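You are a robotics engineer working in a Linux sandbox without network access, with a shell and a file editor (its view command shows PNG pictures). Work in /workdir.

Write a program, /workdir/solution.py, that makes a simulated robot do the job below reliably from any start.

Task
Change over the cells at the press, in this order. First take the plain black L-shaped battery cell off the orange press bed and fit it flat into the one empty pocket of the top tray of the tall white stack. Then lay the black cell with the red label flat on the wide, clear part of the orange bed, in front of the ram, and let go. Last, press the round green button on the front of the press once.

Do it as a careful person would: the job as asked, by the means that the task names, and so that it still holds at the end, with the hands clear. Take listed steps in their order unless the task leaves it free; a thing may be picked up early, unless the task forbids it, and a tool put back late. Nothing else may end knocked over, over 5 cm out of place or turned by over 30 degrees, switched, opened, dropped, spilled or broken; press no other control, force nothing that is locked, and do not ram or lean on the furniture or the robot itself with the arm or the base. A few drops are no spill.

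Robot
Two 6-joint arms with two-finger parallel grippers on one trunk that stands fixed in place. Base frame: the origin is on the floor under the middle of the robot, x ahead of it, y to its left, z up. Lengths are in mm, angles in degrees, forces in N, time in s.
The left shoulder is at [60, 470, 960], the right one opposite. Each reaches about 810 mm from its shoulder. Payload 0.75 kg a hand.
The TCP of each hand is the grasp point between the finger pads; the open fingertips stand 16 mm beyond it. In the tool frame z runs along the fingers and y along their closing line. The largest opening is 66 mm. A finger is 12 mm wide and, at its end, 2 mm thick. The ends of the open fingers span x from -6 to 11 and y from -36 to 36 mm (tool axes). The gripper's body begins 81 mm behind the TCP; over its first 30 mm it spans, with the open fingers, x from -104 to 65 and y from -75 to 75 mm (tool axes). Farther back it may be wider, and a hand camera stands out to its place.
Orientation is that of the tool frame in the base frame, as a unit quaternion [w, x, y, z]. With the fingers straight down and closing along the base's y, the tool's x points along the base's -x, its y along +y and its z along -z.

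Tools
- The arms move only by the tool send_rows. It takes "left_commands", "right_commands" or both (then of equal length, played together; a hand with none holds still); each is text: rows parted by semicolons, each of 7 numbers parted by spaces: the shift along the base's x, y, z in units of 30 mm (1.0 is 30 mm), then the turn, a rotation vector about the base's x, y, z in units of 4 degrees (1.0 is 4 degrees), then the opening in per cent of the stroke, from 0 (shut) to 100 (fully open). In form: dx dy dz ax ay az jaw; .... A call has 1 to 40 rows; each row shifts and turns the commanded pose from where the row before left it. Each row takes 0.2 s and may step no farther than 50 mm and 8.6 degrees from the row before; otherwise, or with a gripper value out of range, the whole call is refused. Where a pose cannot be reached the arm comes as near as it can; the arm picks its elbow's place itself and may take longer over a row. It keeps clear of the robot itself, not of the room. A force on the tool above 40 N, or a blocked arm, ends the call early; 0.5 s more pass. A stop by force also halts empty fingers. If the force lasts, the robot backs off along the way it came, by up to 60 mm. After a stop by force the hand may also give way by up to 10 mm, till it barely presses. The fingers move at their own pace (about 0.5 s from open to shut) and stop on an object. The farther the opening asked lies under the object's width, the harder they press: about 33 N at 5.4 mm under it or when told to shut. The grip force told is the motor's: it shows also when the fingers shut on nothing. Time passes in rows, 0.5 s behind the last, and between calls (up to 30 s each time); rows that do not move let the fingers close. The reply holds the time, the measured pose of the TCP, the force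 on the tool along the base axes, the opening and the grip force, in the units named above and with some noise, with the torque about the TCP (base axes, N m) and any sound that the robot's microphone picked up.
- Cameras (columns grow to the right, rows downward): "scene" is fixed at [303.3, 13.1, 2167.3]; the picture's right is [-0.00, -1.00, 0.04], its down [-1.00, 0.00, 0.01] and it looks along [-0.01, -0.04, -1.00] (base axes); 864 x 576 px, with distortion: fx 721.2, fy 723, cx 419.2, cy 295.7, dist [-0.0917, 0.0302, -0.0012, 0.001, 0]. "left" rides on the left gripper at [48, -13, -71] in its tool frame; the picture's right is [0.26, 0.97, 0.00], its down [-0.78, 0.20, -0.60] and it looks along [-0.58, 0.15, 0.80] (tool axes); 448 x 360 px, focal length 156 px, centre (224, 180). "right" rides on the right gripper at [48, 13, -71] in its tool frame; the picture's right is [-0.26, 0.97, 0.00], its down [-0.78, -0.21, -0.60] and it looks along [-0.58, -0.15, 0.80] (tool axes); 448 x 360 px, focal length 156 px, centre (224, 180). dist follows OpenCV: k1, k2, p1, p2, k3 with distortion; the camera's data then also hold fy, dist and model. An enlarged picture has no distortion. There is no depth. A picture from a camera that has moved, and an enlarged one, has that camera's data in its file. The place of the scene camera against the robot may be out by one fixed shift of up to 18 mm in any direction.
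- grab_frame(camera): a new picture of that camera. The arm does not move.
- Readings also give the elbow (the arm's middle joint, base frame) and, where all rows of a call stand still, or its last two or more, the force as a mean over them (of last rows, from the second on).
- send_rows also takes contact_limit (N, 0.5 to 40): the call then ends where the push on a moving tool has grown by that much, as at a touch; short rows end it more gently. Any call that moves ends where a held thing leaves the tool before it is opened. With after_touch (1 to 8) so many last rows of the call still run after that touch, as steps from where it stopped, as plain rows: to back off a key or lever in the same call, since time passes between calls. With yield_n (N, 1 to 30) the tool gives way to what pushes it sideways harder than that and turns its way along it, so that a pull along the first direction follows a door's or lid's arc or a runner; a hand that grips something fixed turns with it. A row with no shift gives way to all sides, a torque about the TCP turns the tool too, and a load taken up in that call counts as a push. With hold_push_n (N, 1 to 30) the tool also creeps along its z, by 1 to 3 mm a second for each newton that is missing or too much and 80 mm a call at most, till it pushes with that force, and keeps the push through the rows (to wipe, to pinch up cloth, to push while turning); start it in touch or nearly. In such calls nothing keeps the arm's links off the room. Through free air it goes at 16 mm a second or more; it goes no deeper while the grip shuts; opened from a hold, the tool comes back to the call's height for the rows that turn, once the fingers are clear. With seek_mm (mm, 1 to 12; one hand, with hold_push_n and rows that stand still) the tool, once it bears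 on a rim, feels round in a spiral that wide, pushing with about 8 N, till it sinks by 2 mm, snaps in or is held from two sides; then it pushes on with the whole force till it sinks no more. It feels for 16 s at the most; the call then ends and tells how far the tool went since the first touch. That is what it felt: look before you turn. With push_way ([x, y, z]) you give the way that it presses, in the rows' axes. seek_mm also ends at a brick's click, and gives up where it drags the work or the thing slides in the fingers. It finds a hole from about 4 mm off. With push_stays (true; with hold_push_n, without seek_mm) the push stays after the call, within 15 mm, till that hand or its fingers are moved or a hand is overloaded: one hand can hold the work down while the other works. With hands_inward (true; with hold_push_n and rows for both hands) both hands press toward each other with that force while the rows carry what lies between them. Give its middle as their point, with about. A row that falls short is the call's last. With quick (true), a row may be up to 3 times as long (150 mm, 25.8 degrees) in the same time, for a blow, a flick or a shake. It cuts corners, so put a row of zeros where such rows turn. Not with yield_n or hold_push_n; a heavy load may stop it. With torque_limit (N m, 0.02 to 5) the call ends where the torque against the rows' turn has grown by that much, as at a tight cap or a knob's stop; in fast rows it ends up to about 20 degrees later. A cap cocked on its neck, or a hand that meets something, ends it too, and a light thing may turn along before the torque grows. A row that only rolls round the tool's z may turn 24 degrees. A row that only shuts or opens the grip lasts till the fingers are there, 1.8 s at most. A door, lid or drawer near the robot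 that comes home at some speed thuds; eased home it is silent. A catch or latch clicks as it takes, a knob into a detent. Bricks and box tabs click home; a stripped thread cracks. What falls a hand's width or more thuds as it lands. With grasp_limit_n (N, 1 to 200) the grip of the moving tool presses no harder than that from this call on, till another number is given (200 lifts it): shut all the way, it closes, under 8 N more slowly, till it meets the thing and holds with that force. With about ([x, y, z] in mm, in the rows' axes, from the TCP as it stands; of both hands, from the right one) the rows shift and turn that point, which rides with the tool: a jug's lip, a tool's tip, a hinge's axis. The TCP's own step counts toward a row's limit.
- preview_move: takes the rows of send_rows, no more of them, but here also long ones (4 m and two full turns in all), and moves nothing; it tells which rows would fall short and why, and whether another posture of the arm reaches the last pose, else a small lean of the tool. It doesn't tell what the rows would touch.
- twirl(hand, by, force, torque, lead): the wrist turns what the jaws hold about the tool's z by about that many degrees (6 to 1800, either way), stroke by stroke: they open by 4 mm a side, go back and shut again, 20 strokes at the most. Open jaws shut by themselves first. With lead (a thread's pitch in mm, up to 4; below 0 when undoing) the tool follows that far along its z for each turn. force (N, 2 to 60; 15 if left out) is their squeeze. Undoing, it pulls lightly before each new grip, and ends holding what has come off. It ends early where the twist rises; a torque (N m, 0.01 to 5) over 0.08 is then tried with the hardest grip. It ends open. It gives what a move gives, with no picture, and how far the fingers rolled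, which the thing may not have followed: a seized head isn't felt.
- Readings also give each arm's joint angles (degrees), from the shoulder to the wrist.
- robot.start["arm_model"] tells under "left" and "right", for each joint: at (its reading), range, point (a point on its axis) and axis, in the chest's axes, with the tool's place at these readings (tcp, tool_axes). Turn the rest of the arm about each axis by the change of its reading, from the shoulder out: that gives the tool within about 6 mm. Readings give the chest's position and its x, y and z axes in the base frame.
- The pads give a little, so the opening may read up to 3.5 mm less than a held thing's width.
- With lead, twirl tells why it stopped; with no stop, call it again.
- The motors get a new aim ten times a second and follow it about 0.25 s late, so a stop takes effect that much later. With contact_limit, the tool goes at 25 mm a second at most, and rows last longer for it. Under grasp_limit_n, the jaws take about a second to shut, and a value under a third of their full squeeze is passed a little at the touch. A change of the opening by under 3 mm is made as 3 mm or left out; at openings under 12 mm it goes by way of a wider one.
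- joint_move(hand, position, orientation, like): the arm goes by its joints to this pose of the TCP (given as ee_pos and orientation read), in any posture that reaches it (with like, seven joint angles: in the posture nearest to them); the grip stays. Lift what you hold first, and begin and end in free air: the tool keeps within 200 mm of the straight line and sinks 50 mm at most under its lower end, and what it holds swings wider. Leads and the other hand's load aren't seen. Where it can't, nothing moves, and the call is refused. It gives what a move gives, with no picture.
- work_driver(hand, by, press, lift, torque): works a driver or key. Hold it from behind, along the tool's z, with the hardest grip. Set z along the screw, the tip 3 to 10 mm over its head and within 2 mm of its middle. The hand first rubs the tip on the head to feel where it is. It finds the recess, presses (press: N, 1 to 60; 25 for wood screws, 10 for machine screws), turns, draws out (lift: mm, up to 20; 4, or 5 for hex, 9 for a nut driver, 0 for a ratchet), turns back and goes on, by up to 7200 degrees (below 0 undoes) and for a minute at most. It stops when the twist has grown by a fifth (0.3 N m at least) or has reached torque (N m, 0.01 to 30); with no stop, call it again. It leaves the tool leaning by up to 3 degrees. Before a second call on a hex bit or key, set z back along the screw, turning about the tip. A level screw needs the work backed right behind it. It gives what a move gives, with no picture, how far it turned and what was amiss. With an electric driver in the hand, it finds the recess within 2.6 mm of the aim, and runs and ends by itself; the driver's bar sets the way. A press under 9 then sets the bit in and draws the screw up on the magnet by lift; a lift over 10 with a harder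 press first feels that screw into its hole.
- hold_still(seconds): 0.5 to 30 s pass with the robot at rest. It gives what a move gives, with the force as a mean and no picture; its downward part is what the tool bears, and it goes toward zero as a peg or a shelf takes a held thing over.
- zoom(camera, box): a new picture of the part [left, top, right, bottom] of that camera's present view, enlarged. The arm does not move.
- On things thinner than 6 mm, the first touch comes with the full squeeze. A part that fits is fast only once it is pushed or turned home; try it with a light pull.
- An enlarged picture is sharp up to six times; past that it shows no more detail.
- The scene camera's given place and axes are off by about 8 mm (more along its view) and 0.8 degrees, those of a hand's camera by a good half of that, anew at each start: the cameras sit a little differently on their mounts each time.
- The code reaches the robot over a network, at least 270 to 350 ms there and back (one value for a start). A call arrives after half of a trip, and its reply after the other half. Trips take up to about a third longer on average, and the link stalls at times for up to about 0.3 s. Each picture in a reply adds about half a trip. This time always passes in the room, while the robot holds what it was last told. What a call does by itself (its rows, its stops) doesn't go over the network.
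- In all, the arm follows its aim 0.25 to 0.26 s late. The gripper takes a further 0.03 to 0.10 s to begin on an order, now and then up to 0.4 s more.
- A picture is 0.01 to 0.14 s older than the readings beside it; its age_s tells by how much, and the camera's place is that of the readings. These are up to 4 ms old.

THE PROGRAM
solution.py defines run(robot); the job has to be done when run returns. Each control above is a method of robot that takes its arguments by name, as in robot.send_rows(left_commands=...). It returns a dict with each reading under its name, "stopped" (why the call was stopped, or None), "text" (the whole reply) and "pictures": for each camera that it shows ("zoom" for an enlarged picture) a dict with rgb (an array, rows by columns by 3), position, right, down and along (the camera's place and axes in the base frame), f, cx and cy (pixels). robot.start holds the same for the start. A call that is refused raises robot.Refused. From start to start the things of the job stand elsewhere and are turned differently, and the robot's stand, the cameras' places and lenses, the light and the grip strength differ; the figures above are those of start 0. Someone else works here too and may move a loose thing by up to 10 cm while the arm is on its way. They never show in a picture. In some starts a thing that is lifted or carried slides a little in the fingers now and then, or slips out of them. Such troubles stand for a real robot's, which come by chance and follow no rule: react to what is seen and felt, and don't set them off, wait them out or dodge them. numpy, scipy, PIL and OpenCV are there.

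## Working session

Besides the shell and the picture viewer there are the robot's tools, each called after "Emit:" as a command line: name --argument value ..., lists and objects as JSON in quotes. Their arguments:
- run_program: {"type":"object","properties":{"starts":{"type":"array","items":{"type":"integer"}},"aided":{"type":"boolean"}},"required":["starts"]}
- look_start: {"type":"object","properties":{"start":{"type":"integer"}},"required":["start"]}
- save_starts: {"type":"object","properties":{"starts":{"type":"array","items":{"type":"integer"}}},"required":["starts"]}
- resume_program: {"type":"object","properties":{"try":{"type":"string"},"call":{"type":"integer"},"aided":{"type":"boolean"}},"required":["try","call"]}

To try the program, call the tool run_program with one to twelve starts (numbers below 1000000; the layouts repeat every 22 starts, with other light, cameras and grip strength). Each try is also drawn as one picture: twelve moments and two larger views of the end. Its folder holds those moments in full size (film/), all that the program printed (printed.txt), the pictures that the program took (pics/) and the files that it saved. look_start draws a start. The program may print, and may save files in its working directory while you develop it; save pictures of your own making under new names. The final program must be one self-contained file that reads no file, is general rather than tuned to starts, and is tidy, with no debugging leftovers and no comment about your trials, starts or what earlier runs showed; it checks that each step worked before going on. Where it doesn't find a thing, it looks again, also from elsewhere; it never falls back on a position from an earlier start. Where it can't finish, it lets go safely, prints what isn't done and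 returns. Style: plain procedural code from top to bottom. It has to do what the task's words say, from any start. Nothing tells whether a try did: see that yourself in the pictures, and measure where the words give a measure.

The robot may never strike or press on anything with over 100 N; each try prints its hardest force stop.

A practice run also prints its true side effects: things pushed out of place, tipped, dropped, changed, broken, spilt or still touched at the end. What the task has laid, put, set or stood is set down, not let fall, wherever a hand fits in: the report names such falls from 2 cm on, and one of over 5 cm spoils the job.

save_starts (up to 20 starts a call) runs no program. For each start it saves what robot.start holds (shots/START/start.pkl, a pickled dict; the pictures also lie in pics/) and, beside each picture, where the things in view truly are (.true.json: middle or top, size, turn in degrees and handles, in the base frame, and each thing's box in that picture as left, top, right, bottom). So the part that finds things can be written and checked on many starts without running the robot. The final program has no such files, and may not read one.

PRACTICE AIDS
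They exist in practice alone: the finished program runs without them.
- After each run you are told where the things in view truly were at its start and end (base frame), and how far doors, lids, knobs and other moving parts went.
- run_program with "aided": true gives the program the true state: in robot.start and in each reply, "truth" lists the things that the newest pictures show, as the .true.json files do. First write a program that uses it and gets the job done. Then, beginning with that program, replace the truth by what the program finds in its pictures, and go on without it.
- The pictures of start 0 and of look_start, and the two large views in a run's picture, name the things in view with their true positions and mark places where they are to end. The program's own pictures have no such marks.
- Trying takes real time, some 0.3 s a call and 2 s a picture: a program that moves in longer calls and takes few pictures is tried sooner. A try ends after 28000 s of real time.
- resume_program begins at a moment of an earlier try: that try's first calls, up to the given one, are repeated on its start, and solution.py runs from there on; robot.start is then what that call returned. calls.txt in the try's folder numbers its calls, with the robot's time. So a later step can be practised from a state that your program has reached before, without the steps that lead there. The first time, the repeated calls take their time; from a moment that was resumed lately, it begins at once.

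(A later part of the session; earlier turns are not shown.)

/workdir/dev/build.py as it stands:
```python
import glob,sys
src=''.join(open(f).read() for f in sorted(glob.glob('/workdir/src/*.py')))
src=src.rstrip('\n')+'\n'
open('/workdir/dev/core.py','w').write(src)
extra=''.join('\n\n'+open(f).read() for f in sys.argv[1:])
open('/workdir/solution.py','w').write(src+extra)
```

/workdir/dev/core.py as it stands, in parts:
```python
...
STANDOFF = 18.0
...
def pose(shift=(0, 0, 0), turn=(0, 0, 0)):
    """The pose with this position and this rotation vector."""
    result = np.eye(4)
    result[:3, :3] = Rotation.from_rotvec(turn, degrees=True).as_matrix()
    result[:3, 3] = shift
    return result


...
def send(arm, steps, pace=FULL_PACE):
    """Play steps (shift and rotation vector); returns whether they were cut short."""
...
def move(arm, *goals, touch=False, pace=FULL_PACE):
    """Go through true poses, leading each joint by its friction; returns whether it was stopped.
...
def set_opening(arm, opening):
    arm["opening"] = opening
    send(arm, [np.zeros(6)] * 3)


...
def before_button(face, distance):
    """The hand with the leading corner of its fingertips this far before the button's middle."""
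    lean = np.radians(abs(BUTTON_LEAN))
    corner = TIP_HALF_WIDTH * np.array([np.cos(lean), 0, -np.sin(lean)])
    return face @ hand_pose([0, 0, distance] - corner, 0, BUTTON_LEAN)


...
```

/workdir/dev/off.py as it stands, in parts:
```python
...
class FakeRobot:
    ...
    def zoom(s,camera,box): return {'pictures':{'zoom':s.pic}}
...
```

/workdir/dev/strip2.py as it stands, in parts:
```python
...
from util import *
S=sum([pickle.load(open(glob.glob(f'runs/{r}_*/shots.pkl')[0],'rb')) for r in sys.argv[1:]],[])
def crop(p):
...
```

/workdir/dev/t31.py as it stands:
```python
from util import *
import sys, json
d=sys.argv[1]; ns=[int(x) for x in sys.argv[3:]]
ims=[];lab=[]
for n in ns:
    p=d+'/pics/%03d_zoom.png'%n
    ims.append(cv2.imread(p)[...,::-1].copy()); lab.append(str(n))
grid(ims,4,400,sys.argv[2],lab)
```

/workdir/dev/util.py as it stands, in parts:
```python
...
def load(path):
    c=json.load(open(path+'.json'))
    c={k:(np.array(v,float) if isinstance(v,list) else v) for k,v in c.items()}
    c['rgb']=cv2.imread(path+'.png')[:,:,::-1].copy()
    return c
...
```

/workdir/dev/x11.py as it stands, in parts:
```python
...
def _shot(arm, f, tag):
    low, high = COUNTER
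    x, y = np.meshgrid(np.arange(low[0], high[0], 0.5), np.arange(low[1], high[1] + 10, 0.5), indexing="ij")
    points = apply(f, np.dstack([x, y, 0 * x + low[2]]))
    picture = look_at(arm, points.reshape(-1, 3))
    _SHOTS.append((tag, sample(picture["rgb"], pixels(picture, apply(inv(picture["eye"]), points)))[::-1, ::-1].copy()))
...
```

```bash
cd /workdir; cat dev/x11.py; echo ------; cat dev/x10.py | head -60; python3 dev/t31.py runs/054_start93 v/a.png 127 131 133 135 140
```

```text
_SHOTS = []
def _shot(arm, f, tag):
    low, high = COUNTER
    x, y = np.meshgrid(np.arange(low[0], high[0], 0.5), np.arange(low[1], high[1] + 10, 0.5), indexing="ij")
    points = apply(f, np.dstack([x, y, 0 * x + low[2]]))
    picture = look_at(arm, points.reshape(-1, 3))
    _SHOTS.append((tag, sample(picture["rgb"], pixels(picture, apply(inv(picture["eye"]), points)))[::-1, ::-1].copy()))
def transfer(*a): return True
_old_face_button = face_button
def face_button(arm, face):
    face = _old_face_button(arm, face)
    rng = np.random.default_rng(int(face[1, 3] * 1000) % 1000)
    set_opening(arm, 0)
    for pace in (1.2, 0.6, 0.3):
      silent = late = double = 0
      for k in range(50):
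        f = face @ pose([*rng.uniform(-3, 3, 2), rng.uniform(-1.5, 1.5)])
        move(arm, before_button(f, 35), before_button(f, STANDOFF))
        arm['sounds'] = ''
        move(arm, before_button(f, -6), touch=True, pace=pace)
        silent += 'click' not in arm['sounds']; double += arm['sounds'].count('click') > 1
        arm['sounds'] = ''
        back_off(arm, (STANDOFF + 6) * f[:3, 2])
        late += 'click' in arm['sounds']
      move(arm, before_button(face, STANDOFF))
      _shot(arm, face, '%.1f -%d d%d +%d' % (pace, silent, double, late))
    for rows in (1, 2, 4):
        move(arm, before_button(face, 35), before_button(face, STANDOFF))
        move(arm, before_button(face, 4)); arm['sounds'] = ''
        d = np.r_[13 * face[:3, 2], 0, 0, 0]
        z = [np.zeros(6)] * (rows - 1)
        send(arm, [-d, *z, 1.5 * d, *z, -1.5 * d, *z, 1.5 * d, *z, -1.5 * d, *z, 2 * d]); arm['lead'] = np.zeros(6)
        move(arm, before_button(face, STANDOFF))
        _shot(arm, face, 'tap%d c%d' % (rows, arm['sounds'].count('click')))
    _pk.dump(_SHOTS, open('shots.pkl', 'wb'))
    return None
------
_SHOTS = []
def _shot(arm, f, tag):
    low, high = COUNTER
    x, y = np.meshgrid(np.arange(low[0], high[0], 0.5), np.arange(low[1], high[1] + 10, 0.5), indexing="ij")
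    points = apply(f, np.dstack([x, y, 0 * x + low[2]]))
    picture = look_at(arm, points.reshape(-1, 3))
    _SHOTS.append((tag, sample(picture["rgb"], pixels(picture, apply(inv(picture["eye"]), points)))[::-1, ::-1].copy()))
def transfer(*a): return True
_old_face_button = face_button
def face_button(arm, face):
    face = _old_face_button(arm, face)
    rng = np.random.default_rng(int(face[1, 3] * 1000) % 1000)
    set_opening(arm, 0)
    silent = late = 0
    for k in range(60):
        f = face @ pose([*rng.uniform(-3, 3, 2), rng.uniform(-1.5, 1.5)])
        goals = [before_button(f, 35), before_button(f, STANDOFF)]
        if k % 2: goals.insert(1, before_button(f @ pose([*rng.uniform(-3, 3, 2), 0]), STANDOFF + rng.uniform(-3, 3)))
        move(arm, *goals)
        arm['sounds'] = ''
        move(arm, before_button(f, -6), touch=True, pace=PRESS_PACE)
        silent += 'click' not in arm['sounds']
        arm['sounds'] = ''
        back_off(arm, (STANDOFF + 6) * f[:3, 2])
        move(arm, before_button(f, STANDOFF))
        late += 'click' in arm['sounds']
        if k % 10 == 9: _shot(arm, face, '-%d +%d' % (silent, late)); silent = late = 0
    _pk.dump(_SHOTS, open('shots.pkl', 'wb'))
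    return None
```

View /workdir/v/a.png

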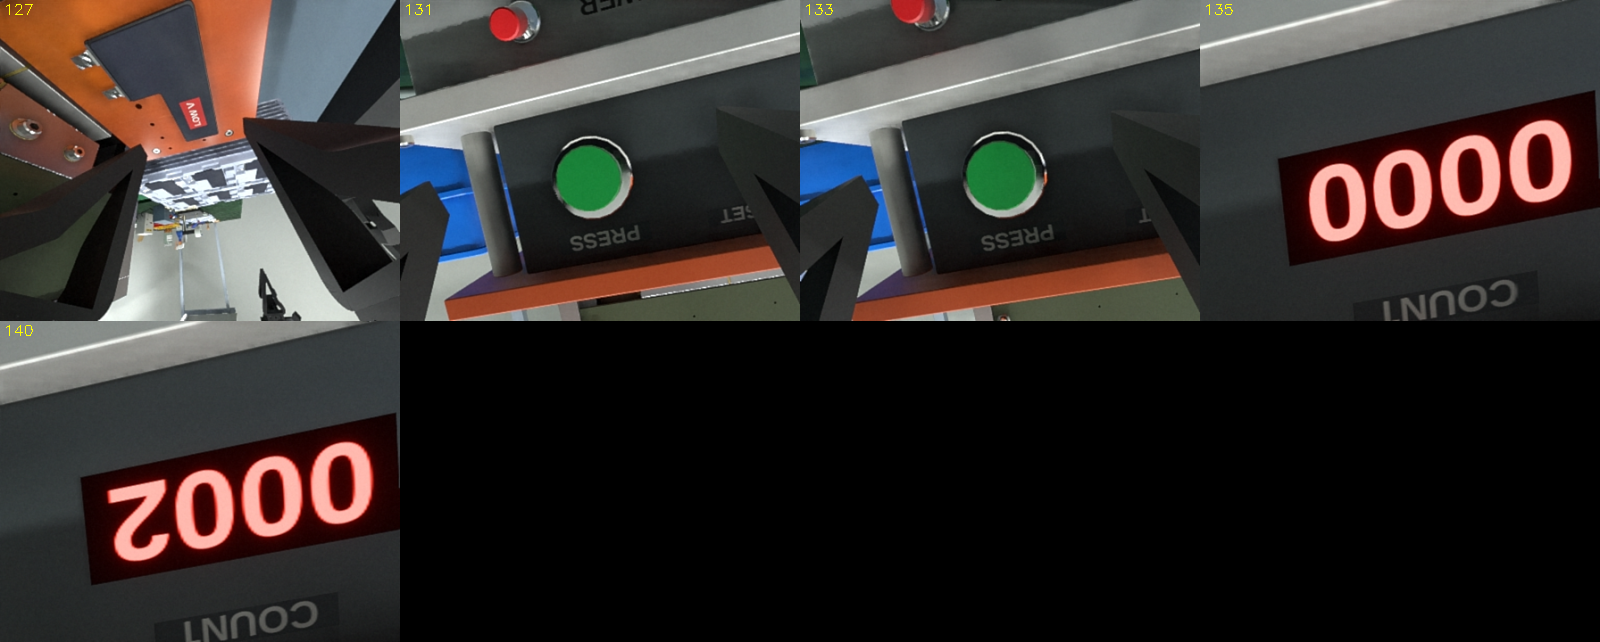

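```bash
cd /workdir; cat > solution.py <<'EOF'
def run(robot):
    print(robot.start.get("text"))
    r = robot.zoom(camera="right", box=[0, 0, 448, 360])
    r = robot.hold_still(seconds=1)
    print(r["text"])
EOF
```

```text
(no output)
```

Emit:
resume_program --try "054_start93" --call 109 --aided true

```text
start 93: the program ran to its end; ended at 258 s after 2 calls; force stops 0; side effects: press start is still touched; picture: runs/056_start93/film.png
truly, at the start (base frame, mm): battery cell middle [431.0, 56.0, 877.0], turned -85.0 degrees; top tray middle right pocket top [429.0, 251.0, 860.0], turned -89.0 degrees; red-flagged battery cell middle [391.0, -263.0, 762.0], turned -179.0 degrees; orange press bed top [425.0, 48.0, 875.0], turned -90.0 degrees; green press button middle [368.0, -60.0, 836.0], slid to -0.0 (shut 0.0, open 3.0); cell tabs middle [368.0, 219.0, 863.0], turned to 12.7 degrees (shut 0.0, open 20.0); battery cell middle [330.0, 249.0, 862.0], turned -89.0 degrees; press power switch middle [348.0, -70.0, 789.0], turned to 22.0 degrees (shut -22.0, open 22.0); press ram middle [529.0, 0.0, 931.0], slid to 0.0 (shut 0.0, open 10.0); cell tabs middle [471.0, 29.0, 878.0], turned to 18.0 degrees (shut 0.0, open 20.0); cell tabs middle [364.0, 343.0, 863.0], turned to 17.4 degrees (shut 0.0, open 20.0); cell tray middle [426.0, 313.0, 861.0], turned -89.0 degrees; cell tray middle [426.0, 313.0, 852.0], turned -89.0 degrees; battery cell middle [327.0, 372.0, 862.0], turned -89.0 degrees; cell tray middle [426.0, 313.0, 842.0], turned -89.0 degrees; battery cell middle [528.0, 253.0, 862.0], turned -89.0 degrees
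truly, at the end (base frame, mm): battery cell middle [429.0, 251.0, 862.0], turned -88.0 degrees; top tray middle right pocket top [429.0, 251.0, 860.0], turned -89.0 degrees; red-flagged battery cell middle [425.0, 47.0, 877.0], turned -90.0 degrees; orange press bed top [425.0, 48.0, 875.0], turned -90.0 degrees; green press button middle [371.0, -60.0, 836.0], slid to 3.0 (shut 0.0, open 3.0); press power switch middle [348.0, -70.0, 789.0], turned to 22.0 degrees (shut -22.0, open 22.0); counter reset button middle [371.0, -8.0, 836.0], slid to -0.0 (shut 0.0, open 2.0); cell tabs middle [463.0, 17.0, 876.0], turned to -1.4 degrees (shut 0.0, open 20.0); press ram middle [529.0, 0.0, 931.0], slid to 0.0 (shut 0.0, open 10.0); cell tabs middle [368.0, 219.0, 863.0], turned to 12.7 degrees (shut 0.0, open 20.0); battery cell middle [327.0, 372.0, 862.0], turned -89.0 degrees; battery cell middle [426.0, 375.0, 862.0], turned -88.0 degrees; cell tabs middle [365.0, 342.0, 863.0], turned to 17.4 degrees (shut 0.0, open 20.0); battery cell middle [330.0, 249.0, 862.0], turned -88.0 degrees; cell tabs middle [467.0, 222.0, 863.0], turned to 17.6 degrees (shut 0.0, open 20.0); cell tabs middle [464.0, 345.0, 863.0], turned to 17.4 degrees (shut 0.0, open 20.0)
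truly, parts that move: green press button slides from 0 (shut) to 3 (open) mm: -0 at the start, -0 to 3 on the way, 3 at the end; cell tabs turns from 0 (shut) to 20 (open) degrees: 12.7 at the start, 12.7 to 12.7 on the way, 12.7 at the end; press power switch turns from -22 (shut) to 22 (open) degrees: 22 at the start, 22 to 22 on the way, 22 at the end; press ram slides from 0 (shut) to 10 (open) mm: 0 at the start, 0 to 0 on the way, 0 at the end; cell tabs turns from 0 (shut) to 20 (open) degrees: 18 at the start, 18 to 18 on the way, 18 at the end; cell tabs turns from 0 (shut) to 20 (open) degrees: 17.4 at the start, 17.4 to 17.4 on the way, 17.4 at the end; cell tabs turns from 0 (shut) to 20 (open) degrees: 17.4 at the start, 17.4 to 17.4 on the way, 17.4 at the end; cell tabs turns from 0 (shut) to 20 (open) degrees: -0 at the start, -0 to -0 on the way, -0 at the end
clock: 255.5
left_ee_pos: [353.6, 547.8, 1078.5]
left_orientation: [0.021, -0.017, 0.999, -0.021]
left_contact_force: [-0.7, 0.3, -0.4]
left_mean force: [-0.08, 0.0, -0.3]
left_moment: [0.0, 0.02, -0.04]
left_grip_width: 66.0
left_gripper_force: 0.0
left_joint angles: [-16.8, -11.6, 0.0, 99.3, 3.0, 90.7, -14.9]
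left_elbow: [58.0, 469.0, 1266.1]
right_ee_pos: [354.6, -66.0, 841.4]
right_orientation: [0.498, 0.024, 0.867, -0.008]
right_contact_force: [-9.9, -12.7, 7.2]
right_mean force: [-9.67, -13.81, 6.91]
right_moment: [-0.1, -0.15, -0.31]
right_grip_width: 0.0
right_gripper_force: 25.5
right_joint angles: [73.4, 36.9, 0.0, 100.9, -77.6, 59.0, 131.1]
right_elbow: [124.9, -252.1, 1164.2]
right joints allow a turn about the tool's z of: [40.0, -300.0]
chest position: [-0.2, -0.4, 960.0]
chest axes: [[1.0, 0.0, 0.0002], [0.0, 1.0, 0.0001], [-0.0002, -0.0001, 1.0]]
heard: click
clock: 257.8
left_ee_pos: [353.6, 547.8, 1078.5]
left_orientation: [0.021, -0.017, 0.999, -0.021]
left_contact_force: [-0.6, 0.3, 0.1]
left_mean force: [0.03, -0.02, -0.05]
left_moment: [0.01, 0.0, -0.02]
left_grip_width: 66.0
left_gripper_force: 0.0
left_joint angles: [-16.8, -11.6, 0.0, 99.3, 3.0, 90.7, -14.9]
left_elbow: [58.0, 469.0, 1266.1]
right_ee_pos: [354.7, -65.7, 841.2]
right_orientation: [0.498, 0.023, 0.867, -0.007]
right_contact_force: [-10.1, -11.7, 6.5]
right_mean force: [-9.97, -12.37, 6.28]
right_moment: [-0.12, -0.18, -0.14]
right_grip_width: 0.0
right_gripper_force: 25.6
right_joint angles: [73.4, 36.9, 0.0, 100.8, -77.6, 59.0, 131.1]
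right_elbow: [124.9, -252.1, 1164.2]
chest position: [-0.3, -0.4, 960.0]
chest axes: [[1.0, 0.0, 0.0002], [0.0, 1.0, 0.0001], [-0.0002, -0.0001, 1.0]]
```

Emit:
resume_program --try "054_start93" --call 110 --aided true

```text
start 93: the program ran to its end; ended at 265 s after 2 calls; force stops 0; side effects: none; picture: runs/057_start93/film.png
truly, at the start (base frame, mm): battery cell middle [431.0, 56.0, 877.0], turned -85.0 degrees; top tray middle right pocket top [429.0, 251.0, 860.0], turned -89.0 degrees; red-flagged battery cell middle [391.0, -263.0, 762.0], turned -179.0 degrees; orange press bed top [425.0, 48.0, 875.0], turned -90.0 degrees; green press button middle [368.0, -60.0, 836.0], slid to -0.0 (shut 0.0, open 3.0); cell tabs middle [368.0, 219.0, 863.0], turned to 12.7 degrees (shut 0.0, open 20.0); battery cell middle [330.0, 249.0, 862.0], turned -89.0 degrees; press power switch middle [348.0, -70.0, 789.0], turned to 22.0 degrees (shut -22.0, open 22.0); press ram middle [529.0, 0.0, 931.0], slid to 0.0 (shut 0.0, open 10.0); cell tabs middle [471.0, 29.0, 878.0], turned to 18.0 degrees (shut 0.0, open 20.0); cell tabs middle [364.0, 343.0, 863.0], turned to 17.4 degrees (shut 0.0, open 20.0); cell tray middle [426.0, 313.0, 861.0], turned -89.0 degrees; cell tray middle [426.0, 313.0, 852.0], turned -89.0 degrees; battery cell middle [327.0, 372.0, 862.0], turned -89.0 degrees; cell tray middle [426.0, 313.0, 842.0], turned -89.0 degrees; battery cell middle [528.0, 253.0, 862.0], turned -89.0 degrees
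truly, at the end (base frame, mm): battery cell middle [429.0, 251.0, 862.0], turned -88.0 degrees; top tray middle right pocket top [429.0, 251.0, 860.0], turned -89.0 degrees; red-flagged battery cell middle [425.0, 47.0, 877.0], turned -90.0 degrees; orange press bed top [425.0, 48.0, 875.0], turned -90.0 degrees; press power switch middle [348.0, -70.0, 789.0], turned to 22.0 degrees (shut -22.0, open 22.0); counter reset button middle [371.0, -8.0, 836.0], slid to -0.0 (shut 0.0, open 2.0); cell tabs middle [463.0, 17.0, 876.0], turned to -1.4 degrees (shut 0.0, open 20.0); press ram middle [529.0, 0.0, 931.0], slid to 0.0 (shut 0.0, open 10.0); cell tabs middle [368.0, 219.0, 863.0], turned to 12.7 degrees (shut 0.0, open 20.0); battery cell middle [327.0, 372.0, 862.0], turned -89.0 degrees; battery cell middle [426.0, 375.0, 862.0], turned -88.0 degrees; cell tabs middle [365.0, 342.0, 863.0], turned to 17.4 degrees (shut 0.0, open 20.0); battery cell middle [330.0, 249.0, 862.0], turned -88.0 degrees; cell tabs middle [467.0, 222.0, 863.0], turned to 17.6 degrees (shut 0.0, open 20.0); cell tabs middle [464.0, 345.0, 863.0], turned to 17.4 degrees (shut 0.0, open 20.0); battery cell middle [525.0, 377.0, 862.0], turned -89.0 degrees
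truly, parts that move: green press button slides from 0 (shut) to 3 (open) mm: -0 at the start, -0 to 3 on the way, -0 at the end; cell tabs turns from 0 (shut) to 20 (open) degrees: 12.7 at the start, 12.7 to 12.7 on the way, 12.7 at the end; press power switch turns from -22 (shut) to 22 (open) degrees: 22 at the start, 22 to 22 on the way, 22 at the end; press ram slides from 0 (shut) to 10 (open) mm: 0 at the start, 0 to 0 on the way, 0 at the end; cell tabs turns from 0 (shut) to 20 (open) degrees: 18 at the start, 18 to 18 on the way, 18 at the end; cell tabs turns from 0 (shut) to 20 (open) degrees: 17.4 at the start, 17.4 to 17.4 on the way, 17.4 at the end; counter reset button slides from 0 (shut) to 2 (open) mm: -0 at the start, -0 to -0 on the way, -0 at the end; cell tabs turns from 0 (shut) to 20 (open) degrees: -1.4 at the start, -1.4 to -1.4 on the way, -1.4 at the end
clock: 262.5
left_ee_pos: [353.6, 547.8, 1078.5]
left_orientation: [0.021, -0.017, 0.999, -0.021]
left_contact_force: [-0.7, 0.3, -0.4]
left_moment: [0.0, 0.0, -0.04]
left_grip_width: 66.0
left_gripper_force: 0.0
left_joint angles: [-16.8, -11.6, 0.0, 99.3, 3.0, 90.7, -14.9]
left_elbow: [58.1, 468.9, 1266.0]
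right_ee_pos: [336.5, -64.6, 838.2]
right_orientation: [0.499, 0.02, 0.866, -0.01]
right_contact_force: [2.4, 3.8, 0.8]
right_moment: [0.1, 0.2, 0.38]
right_grip_width: 0.0
right_gripper_force: 26.1
right_joint angles: [75.9, 36.9, 0.0, 101.8, -76.7, 60.5, 132.3]
right_elbow: [116.0, -249.0, 1163.9]
right joints allow a turn about the tool's z of: [40.0, -160.0]
chest position: [-0.1, -0.3, 960.0]
chest axes: [[1.0, 0.0, 0.0], [0.0, 1.0, 0.0], [0.0, 0.0, 1.0]]
clock: 264.9
left_ee_pos: [353.6, 547.8, 1078.5]
left_orientation: [0.021, -0.017, 0.999, -0.021]
left_contact_force: [-0.3, -0.4, -0.6]
left_mean force: [0.12, -0.16, 0.07]
left_moment: [-0.02, 0.01, -0.01]
left_grip_width: 66.0
left_gripper_force: 0.1
left_joint angles: [-16.8, -11.6, 0.0, 99.3, 3.0, 90.7, -14.9]
left_elbow: [58.1, 468.9, 1266.0]
right_ee_pos: [336.3, -64.9, 838.0]
right_orientation: [0.499, 0.02, 0.866, -0.011]
right_contact_force: [2.1, 2.9, -0.8]
right_mean force: [2.13, 3.5, -0.57]
right_moment: [0.06, 0.14, 0.3]
right_grip_width: 0.0
right_gripper_force: 25.5
right_joint angles: [75.9, 36.9, 0.0, 101.9, -76.7, 60.5, 132.3]
right_elbow: [116.0, -249.0, 1163.9]
chest position: [-0.1, -0.3, 960.0]
chest axes: [[1.0, 0.0, 0.0], [0.0, 1.0, 0.0], [0.0, 0.0, 1.0]]
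```

```bash
cd /workdir; ls runs/056_start93/pics runs/057_start93/pics | tail -20; python3 - <<'EOF'
import cv2,glob,numpy as np
ims=[]
for r in ('056','057'):
    p=sorted(glob.glob(f'runs/{r}_start93/pics/*_zoom.png'))[-1]; print(p)
    ims.append(cv2.imread(p)[::-1,::-1])
cv2.imwrite('v/a.png',np.hstack(ims))
EOF
```

```text
runs/056_start93/pics:
139_zoom.json
139_zoom.png

runs/057_start93/pics:
140_zoom.json
140_zoom.png
runs/056_start93/pics/139_zoom.png
runs/057_start93/pics/140_zoom.png
```

View /workdir/v/a.png

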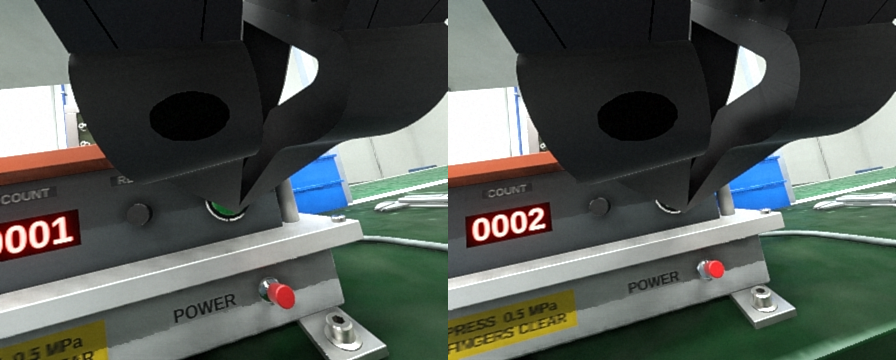

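```bash
cd /workdir; ls runs/*/shots.pkl | sed 's/_start.*//' | sort | uniq -c; for f in dev/x7.py dev/x8.py dev/x9.py; do echo "== $f"; sed -n '8,60p' $f; done; grep -l shots dev/t*.py
```

```text
      1 runs/025
      1 runs/026
      1 runs/027
      1 runs/034
      4 runs/036
      1 runs/042
      1 runs/043
     12 runs/044
      4 runs/045
== dev/x7.py
        k = int(np.argmax(y > _DROP[0])); _DROP[0] = None
        rows = [" ".join(f"{n:.4f}" for n in [*c[:3] / 30, *c[3:] / 4, 0 if i < k else 70]) for i, c in enumerate(steps)]
        arm["reply"] = arm["robot"].send_rows(**{arm["hand"] + "_commands": ";".join(rows[:40])})
        arm["opening"] = 46.2
        return arm["reply"]["stopped"] or (_old_send(arm, steps[40:]) if steps[40:] else None)
    return _old_send(arm, steps, pace)
def put(arm, held, target, ground):
    _ARMED[0] = _DROP[0] is not None
    return _old_put(arm, held, target, ground)
def transfer(arm, labelled, grounds, goal, targets, lies_right):
    if arm['hand'] != _HAND: return _old_transfer(arm, labelled, grounds, goal, targets, lies_right)
    bed = [g for g in grounds if g['name'] == 'bed'][0]; bench = [g for g in grounds if g['name'] == 'bench'][0]
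    bench['slack'] = 3.0
    rng = np.random.default_rng(_SEED)
    for y in _YS:
        _DROP[0] = bed['pose'][1, 3] + y; n = len(_LOG)
        _say('%3d DROPTEST' % n, y)
        ok = _old_transfer(arm, labelled, grounds, goal, targets, lies_right)
        print(y, ok, n, len(_LOG), end='; ')
        if not ok or y == _YS[-1]: break
        if labelled: back = bench, [bed['pose'] @ pose([-35, -338, -115], [0, 0, -90])]
        else: back = bed, [bed['pose'] @ pose(CLEAR_SPOT, [0, 0, rng.uniform(-110, -70)])]
        if not _old_transfer(arm, labelled, grounds, *back, lambda c, t: True): print('back failed'); break
    return False
== dev/x8.py
def transfer(*a): return True
def _snap(arm, f, d):
    send(arm, [np.r_[d * f[:3, 2], 0, 0, 0], np.zeros(6), np.zeros(6)], pace=49.5)
    arm['lead'] = np.zeros(6)
_old_face_button = face_button
def face_button(arm, face):
    face = _old_face_button(arm, face)
    rng = np.random.default_rng(2)
    set_opening(arm, 0)
    first = True
    for v, n in _VARIANTS:
        for k in range(n):
            f = face @ pose([*(rng.uniform(-2.5, 2.5, 2) * (not first)), rng.uniform(-1.5, 1.5) * (not first)])
            if not first:
                move(arm, before_button(f, 35))
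                if k % 2: move(arm, before_button(f @ pose([*rng.uniform(-3, 3, 2), 0]), STANDOFF + rng.uniform(-3, 3)))
                move(arm, before_button(f, STANDOFF))
            first = False
            move(arm, before_button(f, -6 if v == 'A' else -9), touch=True, pace=48 if v == 'B' else 1.2)
            _shot(arm, face, v + str(k))
            if v == 'A':
                move(arm, before_button(f, 5), pace=0.6); move(arm, before_button(f, STANDOFF))
            else:
                _snap(arm, f, 45)
            _shot(arm, face, v + str(k))
    _pk.dump(_SHOTS, open('shots.pkl', 'wb'))
    return None
== dev/x9.py
def transfer(*a): return True
def _snap(arm, f, d):
    send(arm, [np.r_[d * f[:3, 2], 0, 0, 0], np.zeros(6), np.zeros(6)], pace=49.5)
    arm['lead'] = np.zeros(6)
_old_face_button = face_button
def face_button(arm, face):
    face = _old_face_button(arm, face)
    rng = np.random.default_rng(2)
    set_opening(arm, 0)
    for v, depth, pace, out, n in _VARIANTS:
        silent = 0
        for k in range(n):
            f = face @ pose([*rng.uniform(-3, 3, 2), rng.uniform(-2, 2)])
            goals = [before_button(f, 35), before_button(f, STANDOFF)]
            if k % 2: goals.insert(1, before_button(f @ pose([*rng.uniform(-3, 3, 2), 0]), STANDOFF + rng.uniform(-3, 3)))
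            move(arm, *goals)
            arm['sounds'] = ''
            move(arm, before_button(f, -depth), touch=True, pace=pace)
            silent += 'click' not in arm['sounds']
            if out == 'slow': move(arm, before_button(f, 5), pace=0.6); move(arm, before_button(f, STANDOFF))
            elif out == 'now': move(arm, before_button(f, 20))
            else: _snap(arm, f, 45)
            if k % 20 == 19: _shot(arm, face, v + ('-%d' % silent if silent else '')); silent = 0
    _pk.dump(_SHOTS, open('shots.pkl', 'wb'))
    return None
dev/t16.py
dev/t25.py
dev/t32.py
dev/t33.py
dev/t8.py
```

```bash
cd /workdir; cat dev/t33.py; for r in 036 042 043; do grep -h "_VARIANTS *=" runs/${r}_*/solution.py | head -1; done; python3 - <<'EOF'
import sys; sys.path.insert(0,'dev')
from util import *
import pickle,glob
rows=[]
for p in sorted(glob.glob('runs/036_*/shots.pkl')+glob.glob('runs/04[235]_*/shots.pkl')):
    S=pickle.load(open(p,'rb')); print(p,[t for t,_ in S][:30])
    r=[]
    for t,im in S[:14]:
        im=cv2.resize(im,(110,44)).copy(); top=np.zeros((14,110,3),np.uint8); cv2.putText(top,t,(0,11),0,.38,(255,255,0),1); r.append(np.vstack([top,im]))
    r+= [np.zeros_like(r[0])]*(14-len(r)); rows.append(np.hstack(r))
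cv2.imwrite('v/a.png',np.vstack(rows)[...,::-1])
EOF
```

```text
from util import *
import sys,pickle
S,out=pickle.load(open(sorted(glob.glob(f'runs/{sys.argv[1]}_*'))[0]+'/shots.pkl','rb'))
print('; '.join('%s F%s%s'%(p,f,' CLICK'*c) for p,f,c in out))
grid([np.ascontiguousarray(s[60:330,:]) for t,s in S],9,140,'v/a.png',[t for t,s in S])
_VARIANTS=[('A',6,1.2,'slow',60),('B',9,48,'snap',60),('C',9,1.2,'snap',60),('D',9,1.2,'slow',60),('E',6,48,'now',20)]
runs/036_start11/shots.pkl ['A', 'A', 'A', 'B', 'B', 'B', 'C', 'C', 'C', 'D', 'D', 'D', 'E']
runs/036_start21/shots.pkl ['A', 'A', 'A', 'B', 'B', 'B', 'C', 'C', 'C', 'D', 'D', 'D', 'E']
runs/036_start45/shots.pkl ['A', 'A', 'A', 'B', 'B', 'B', 'C', 'C', 'C', 'D', 'D', 'D', 'E']
runs/036_start47/shots.pkl ['A', 'A', 'A', 'B', 'B', 'B', 'C', 'C', 'C', 'D', 'D', 'D', 'E']Traceback (most recent call last):
  File "<stdin>", line 6, in <module>
ValueError: too many values to unpack (expected 2)
```

View /workdir/v/a.png

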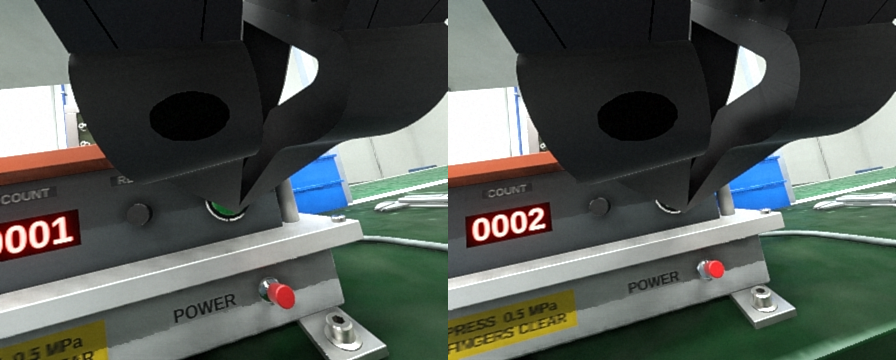

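```bash
cd /workdir; python3 - <<'EOF'
import sys; sys.path.insert(0,'dev')
from util import *
import pickle,glob
rows=[]
for p in sorted(glob.glob('runs/036_*/shots.pkl')+glob.glob('runs/04[45]_*/shots.pkl')):
    S=pickle.load(open(p,'rb'))
    r=[]
    for t,im in S[:13]:
        im=cv2.resize(im,(110,36)).copy(); top=np.zeros((14,110,3),np.uint8); cv2.putText(top,t,(0,11),0,.38,(255,255,0),1); r.append(np.vstack([top,im]))
    r+= [np.zeros_like(r[0])]*(13-len(r)); rows.append(np.hstack(r))
cv2.imwrite('v/a.png',np.vstack(rows)[...,::-1])
EOF
for r in 042 043; do sed -n '/^_SHOTS/,$p' runs/${r}_*/solution.py | tail -32; done
```

```text
(no output)
```

View /workdir/v/a.png

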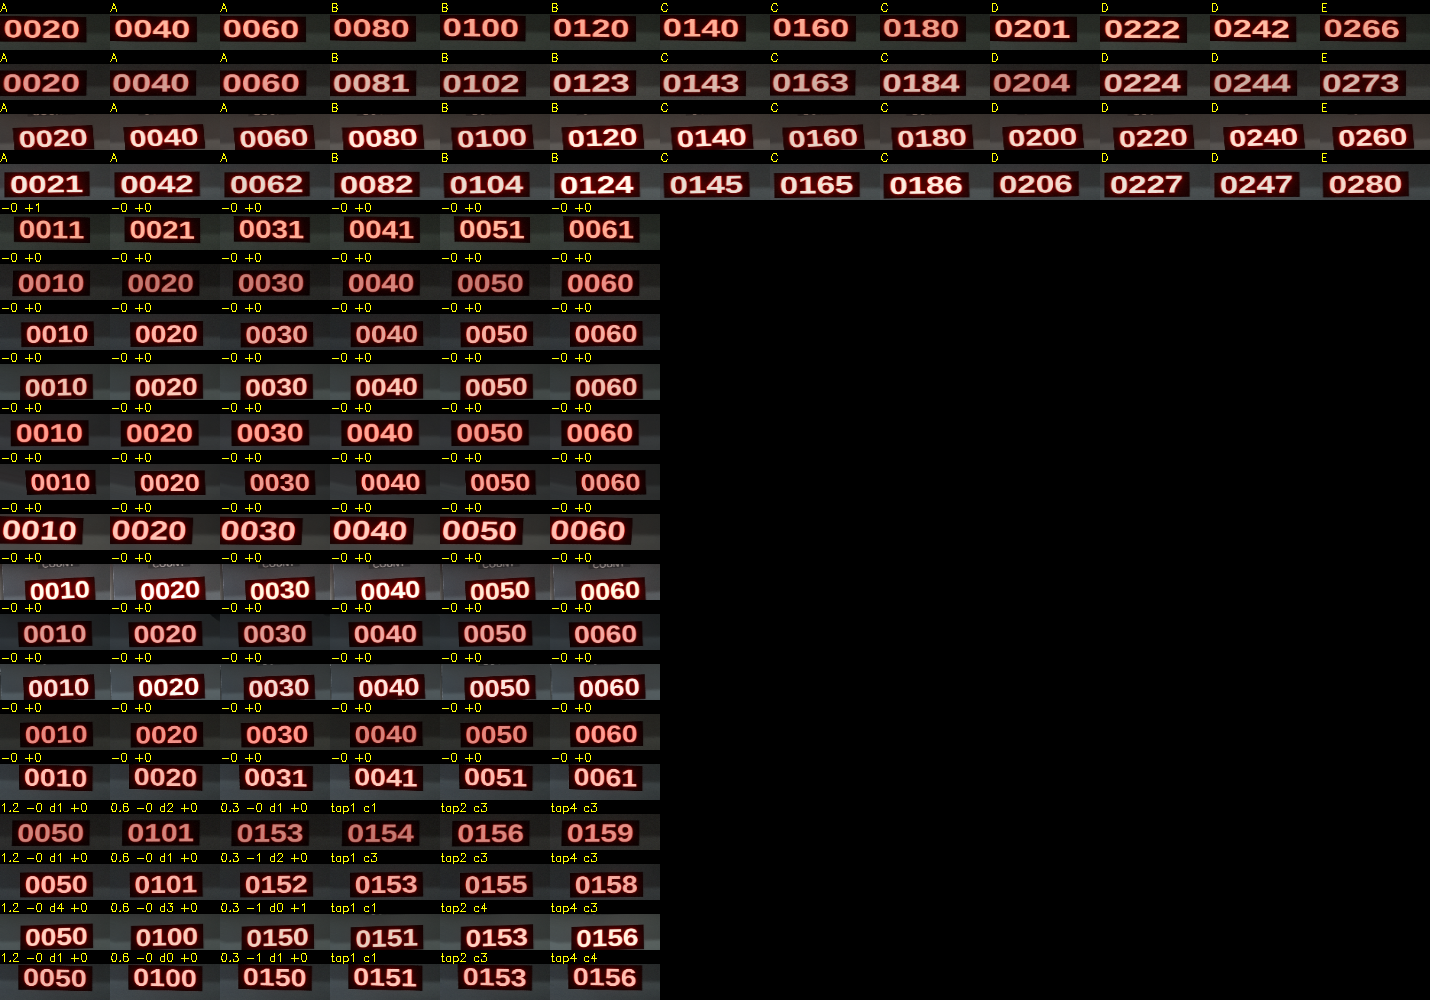

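```bash
cd /workdir; head -7 dev/x11.py > dev/x12.py; cat >> dev/x12.py <<'EOF'
_VARIANTS = [('A', 2.0, 8, 0, 10), ('B', 3.5, 9, 0, 10), ('C', 7, 8, 1, 10), ('D', 1.2, 7, 0, 6), ('E', 3.5, 7, 1, 20)]
def transfer(*a): return True
_old_face_button = face_button
def face_button(arm, face):
    face = _old_face_button(arm, face)
    rng = np.random.default_rng(int(face[1, 3] * 1000) % 1000)
    set_opening(arm, 0)
    for v, pin, depth, wait, pout in _VARIANTS:
        silent = double = stops = 0
        for k in range(40):
            f = face @ pose([*rng.uniform(-3, 3, 2), rng.uniform(-1.5, 1.5)])
            move(arm, before_button(f, 30), before_button(f, 6))
            arm['sounds'] = ''
            u = np.r_[f[:3, 2], 0, 0, 0]
            n, m = int(np.ceil((6 + depth) / pin)), int(np.ceil((STANDOFF + depth) / pout))
            stops += send(arm, [-u * (6 + depth) / n] * n + [0 * u] * wait + [u * (STANDOFF + depth) / m] * m)
            arm['lead'] = -arm['lead'] * 0
            silent += 'click' not in arm['sounds']; double += arm['sounds'].count('click') > 1
            if k % 8 == 7: move(arm, before_button(f, 45))
        move(arm, before_button(face, STANDOFF))
        _shot(arm, face, '%s -%d d%d s%d' % (v, silent, double, stops))
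    _pk.dump(_SHOTS, open('shots.pkl', 'wb'))
    return None
EOF
python3 dev/build.py dev/wrap.py dev/x12.py
cat > dev/t47.py <<'EOF'
from util import *
import pickle,glob,sys
rows=[]
for p in sorted(sum([glob.glob(f'runs/{r}_*/shots.pkl') for r in sys.argv[1:]],[])):
    S=pickle.load(open(p,'rb')); print(p[5:-10],[t for t,_ in S])
    r=[]
    for t,im in S[:10]:
        im=cv2.resize(im,(130,40)).copy(); top=np.zeros((14,130,3),np.uint8); cv2.putText(top,t,(0,11),0,.38,(255,255,0),1); r.append(np.vstack([top,im]))
    r+= [np.zeros_like(r[0])]*(10-len(r)); rows.append(np.hstack(r))
cv2.imwrite('v/a.png',np.vstack(rows)[...,::-1])
EOF
```

```text
(no output)
```

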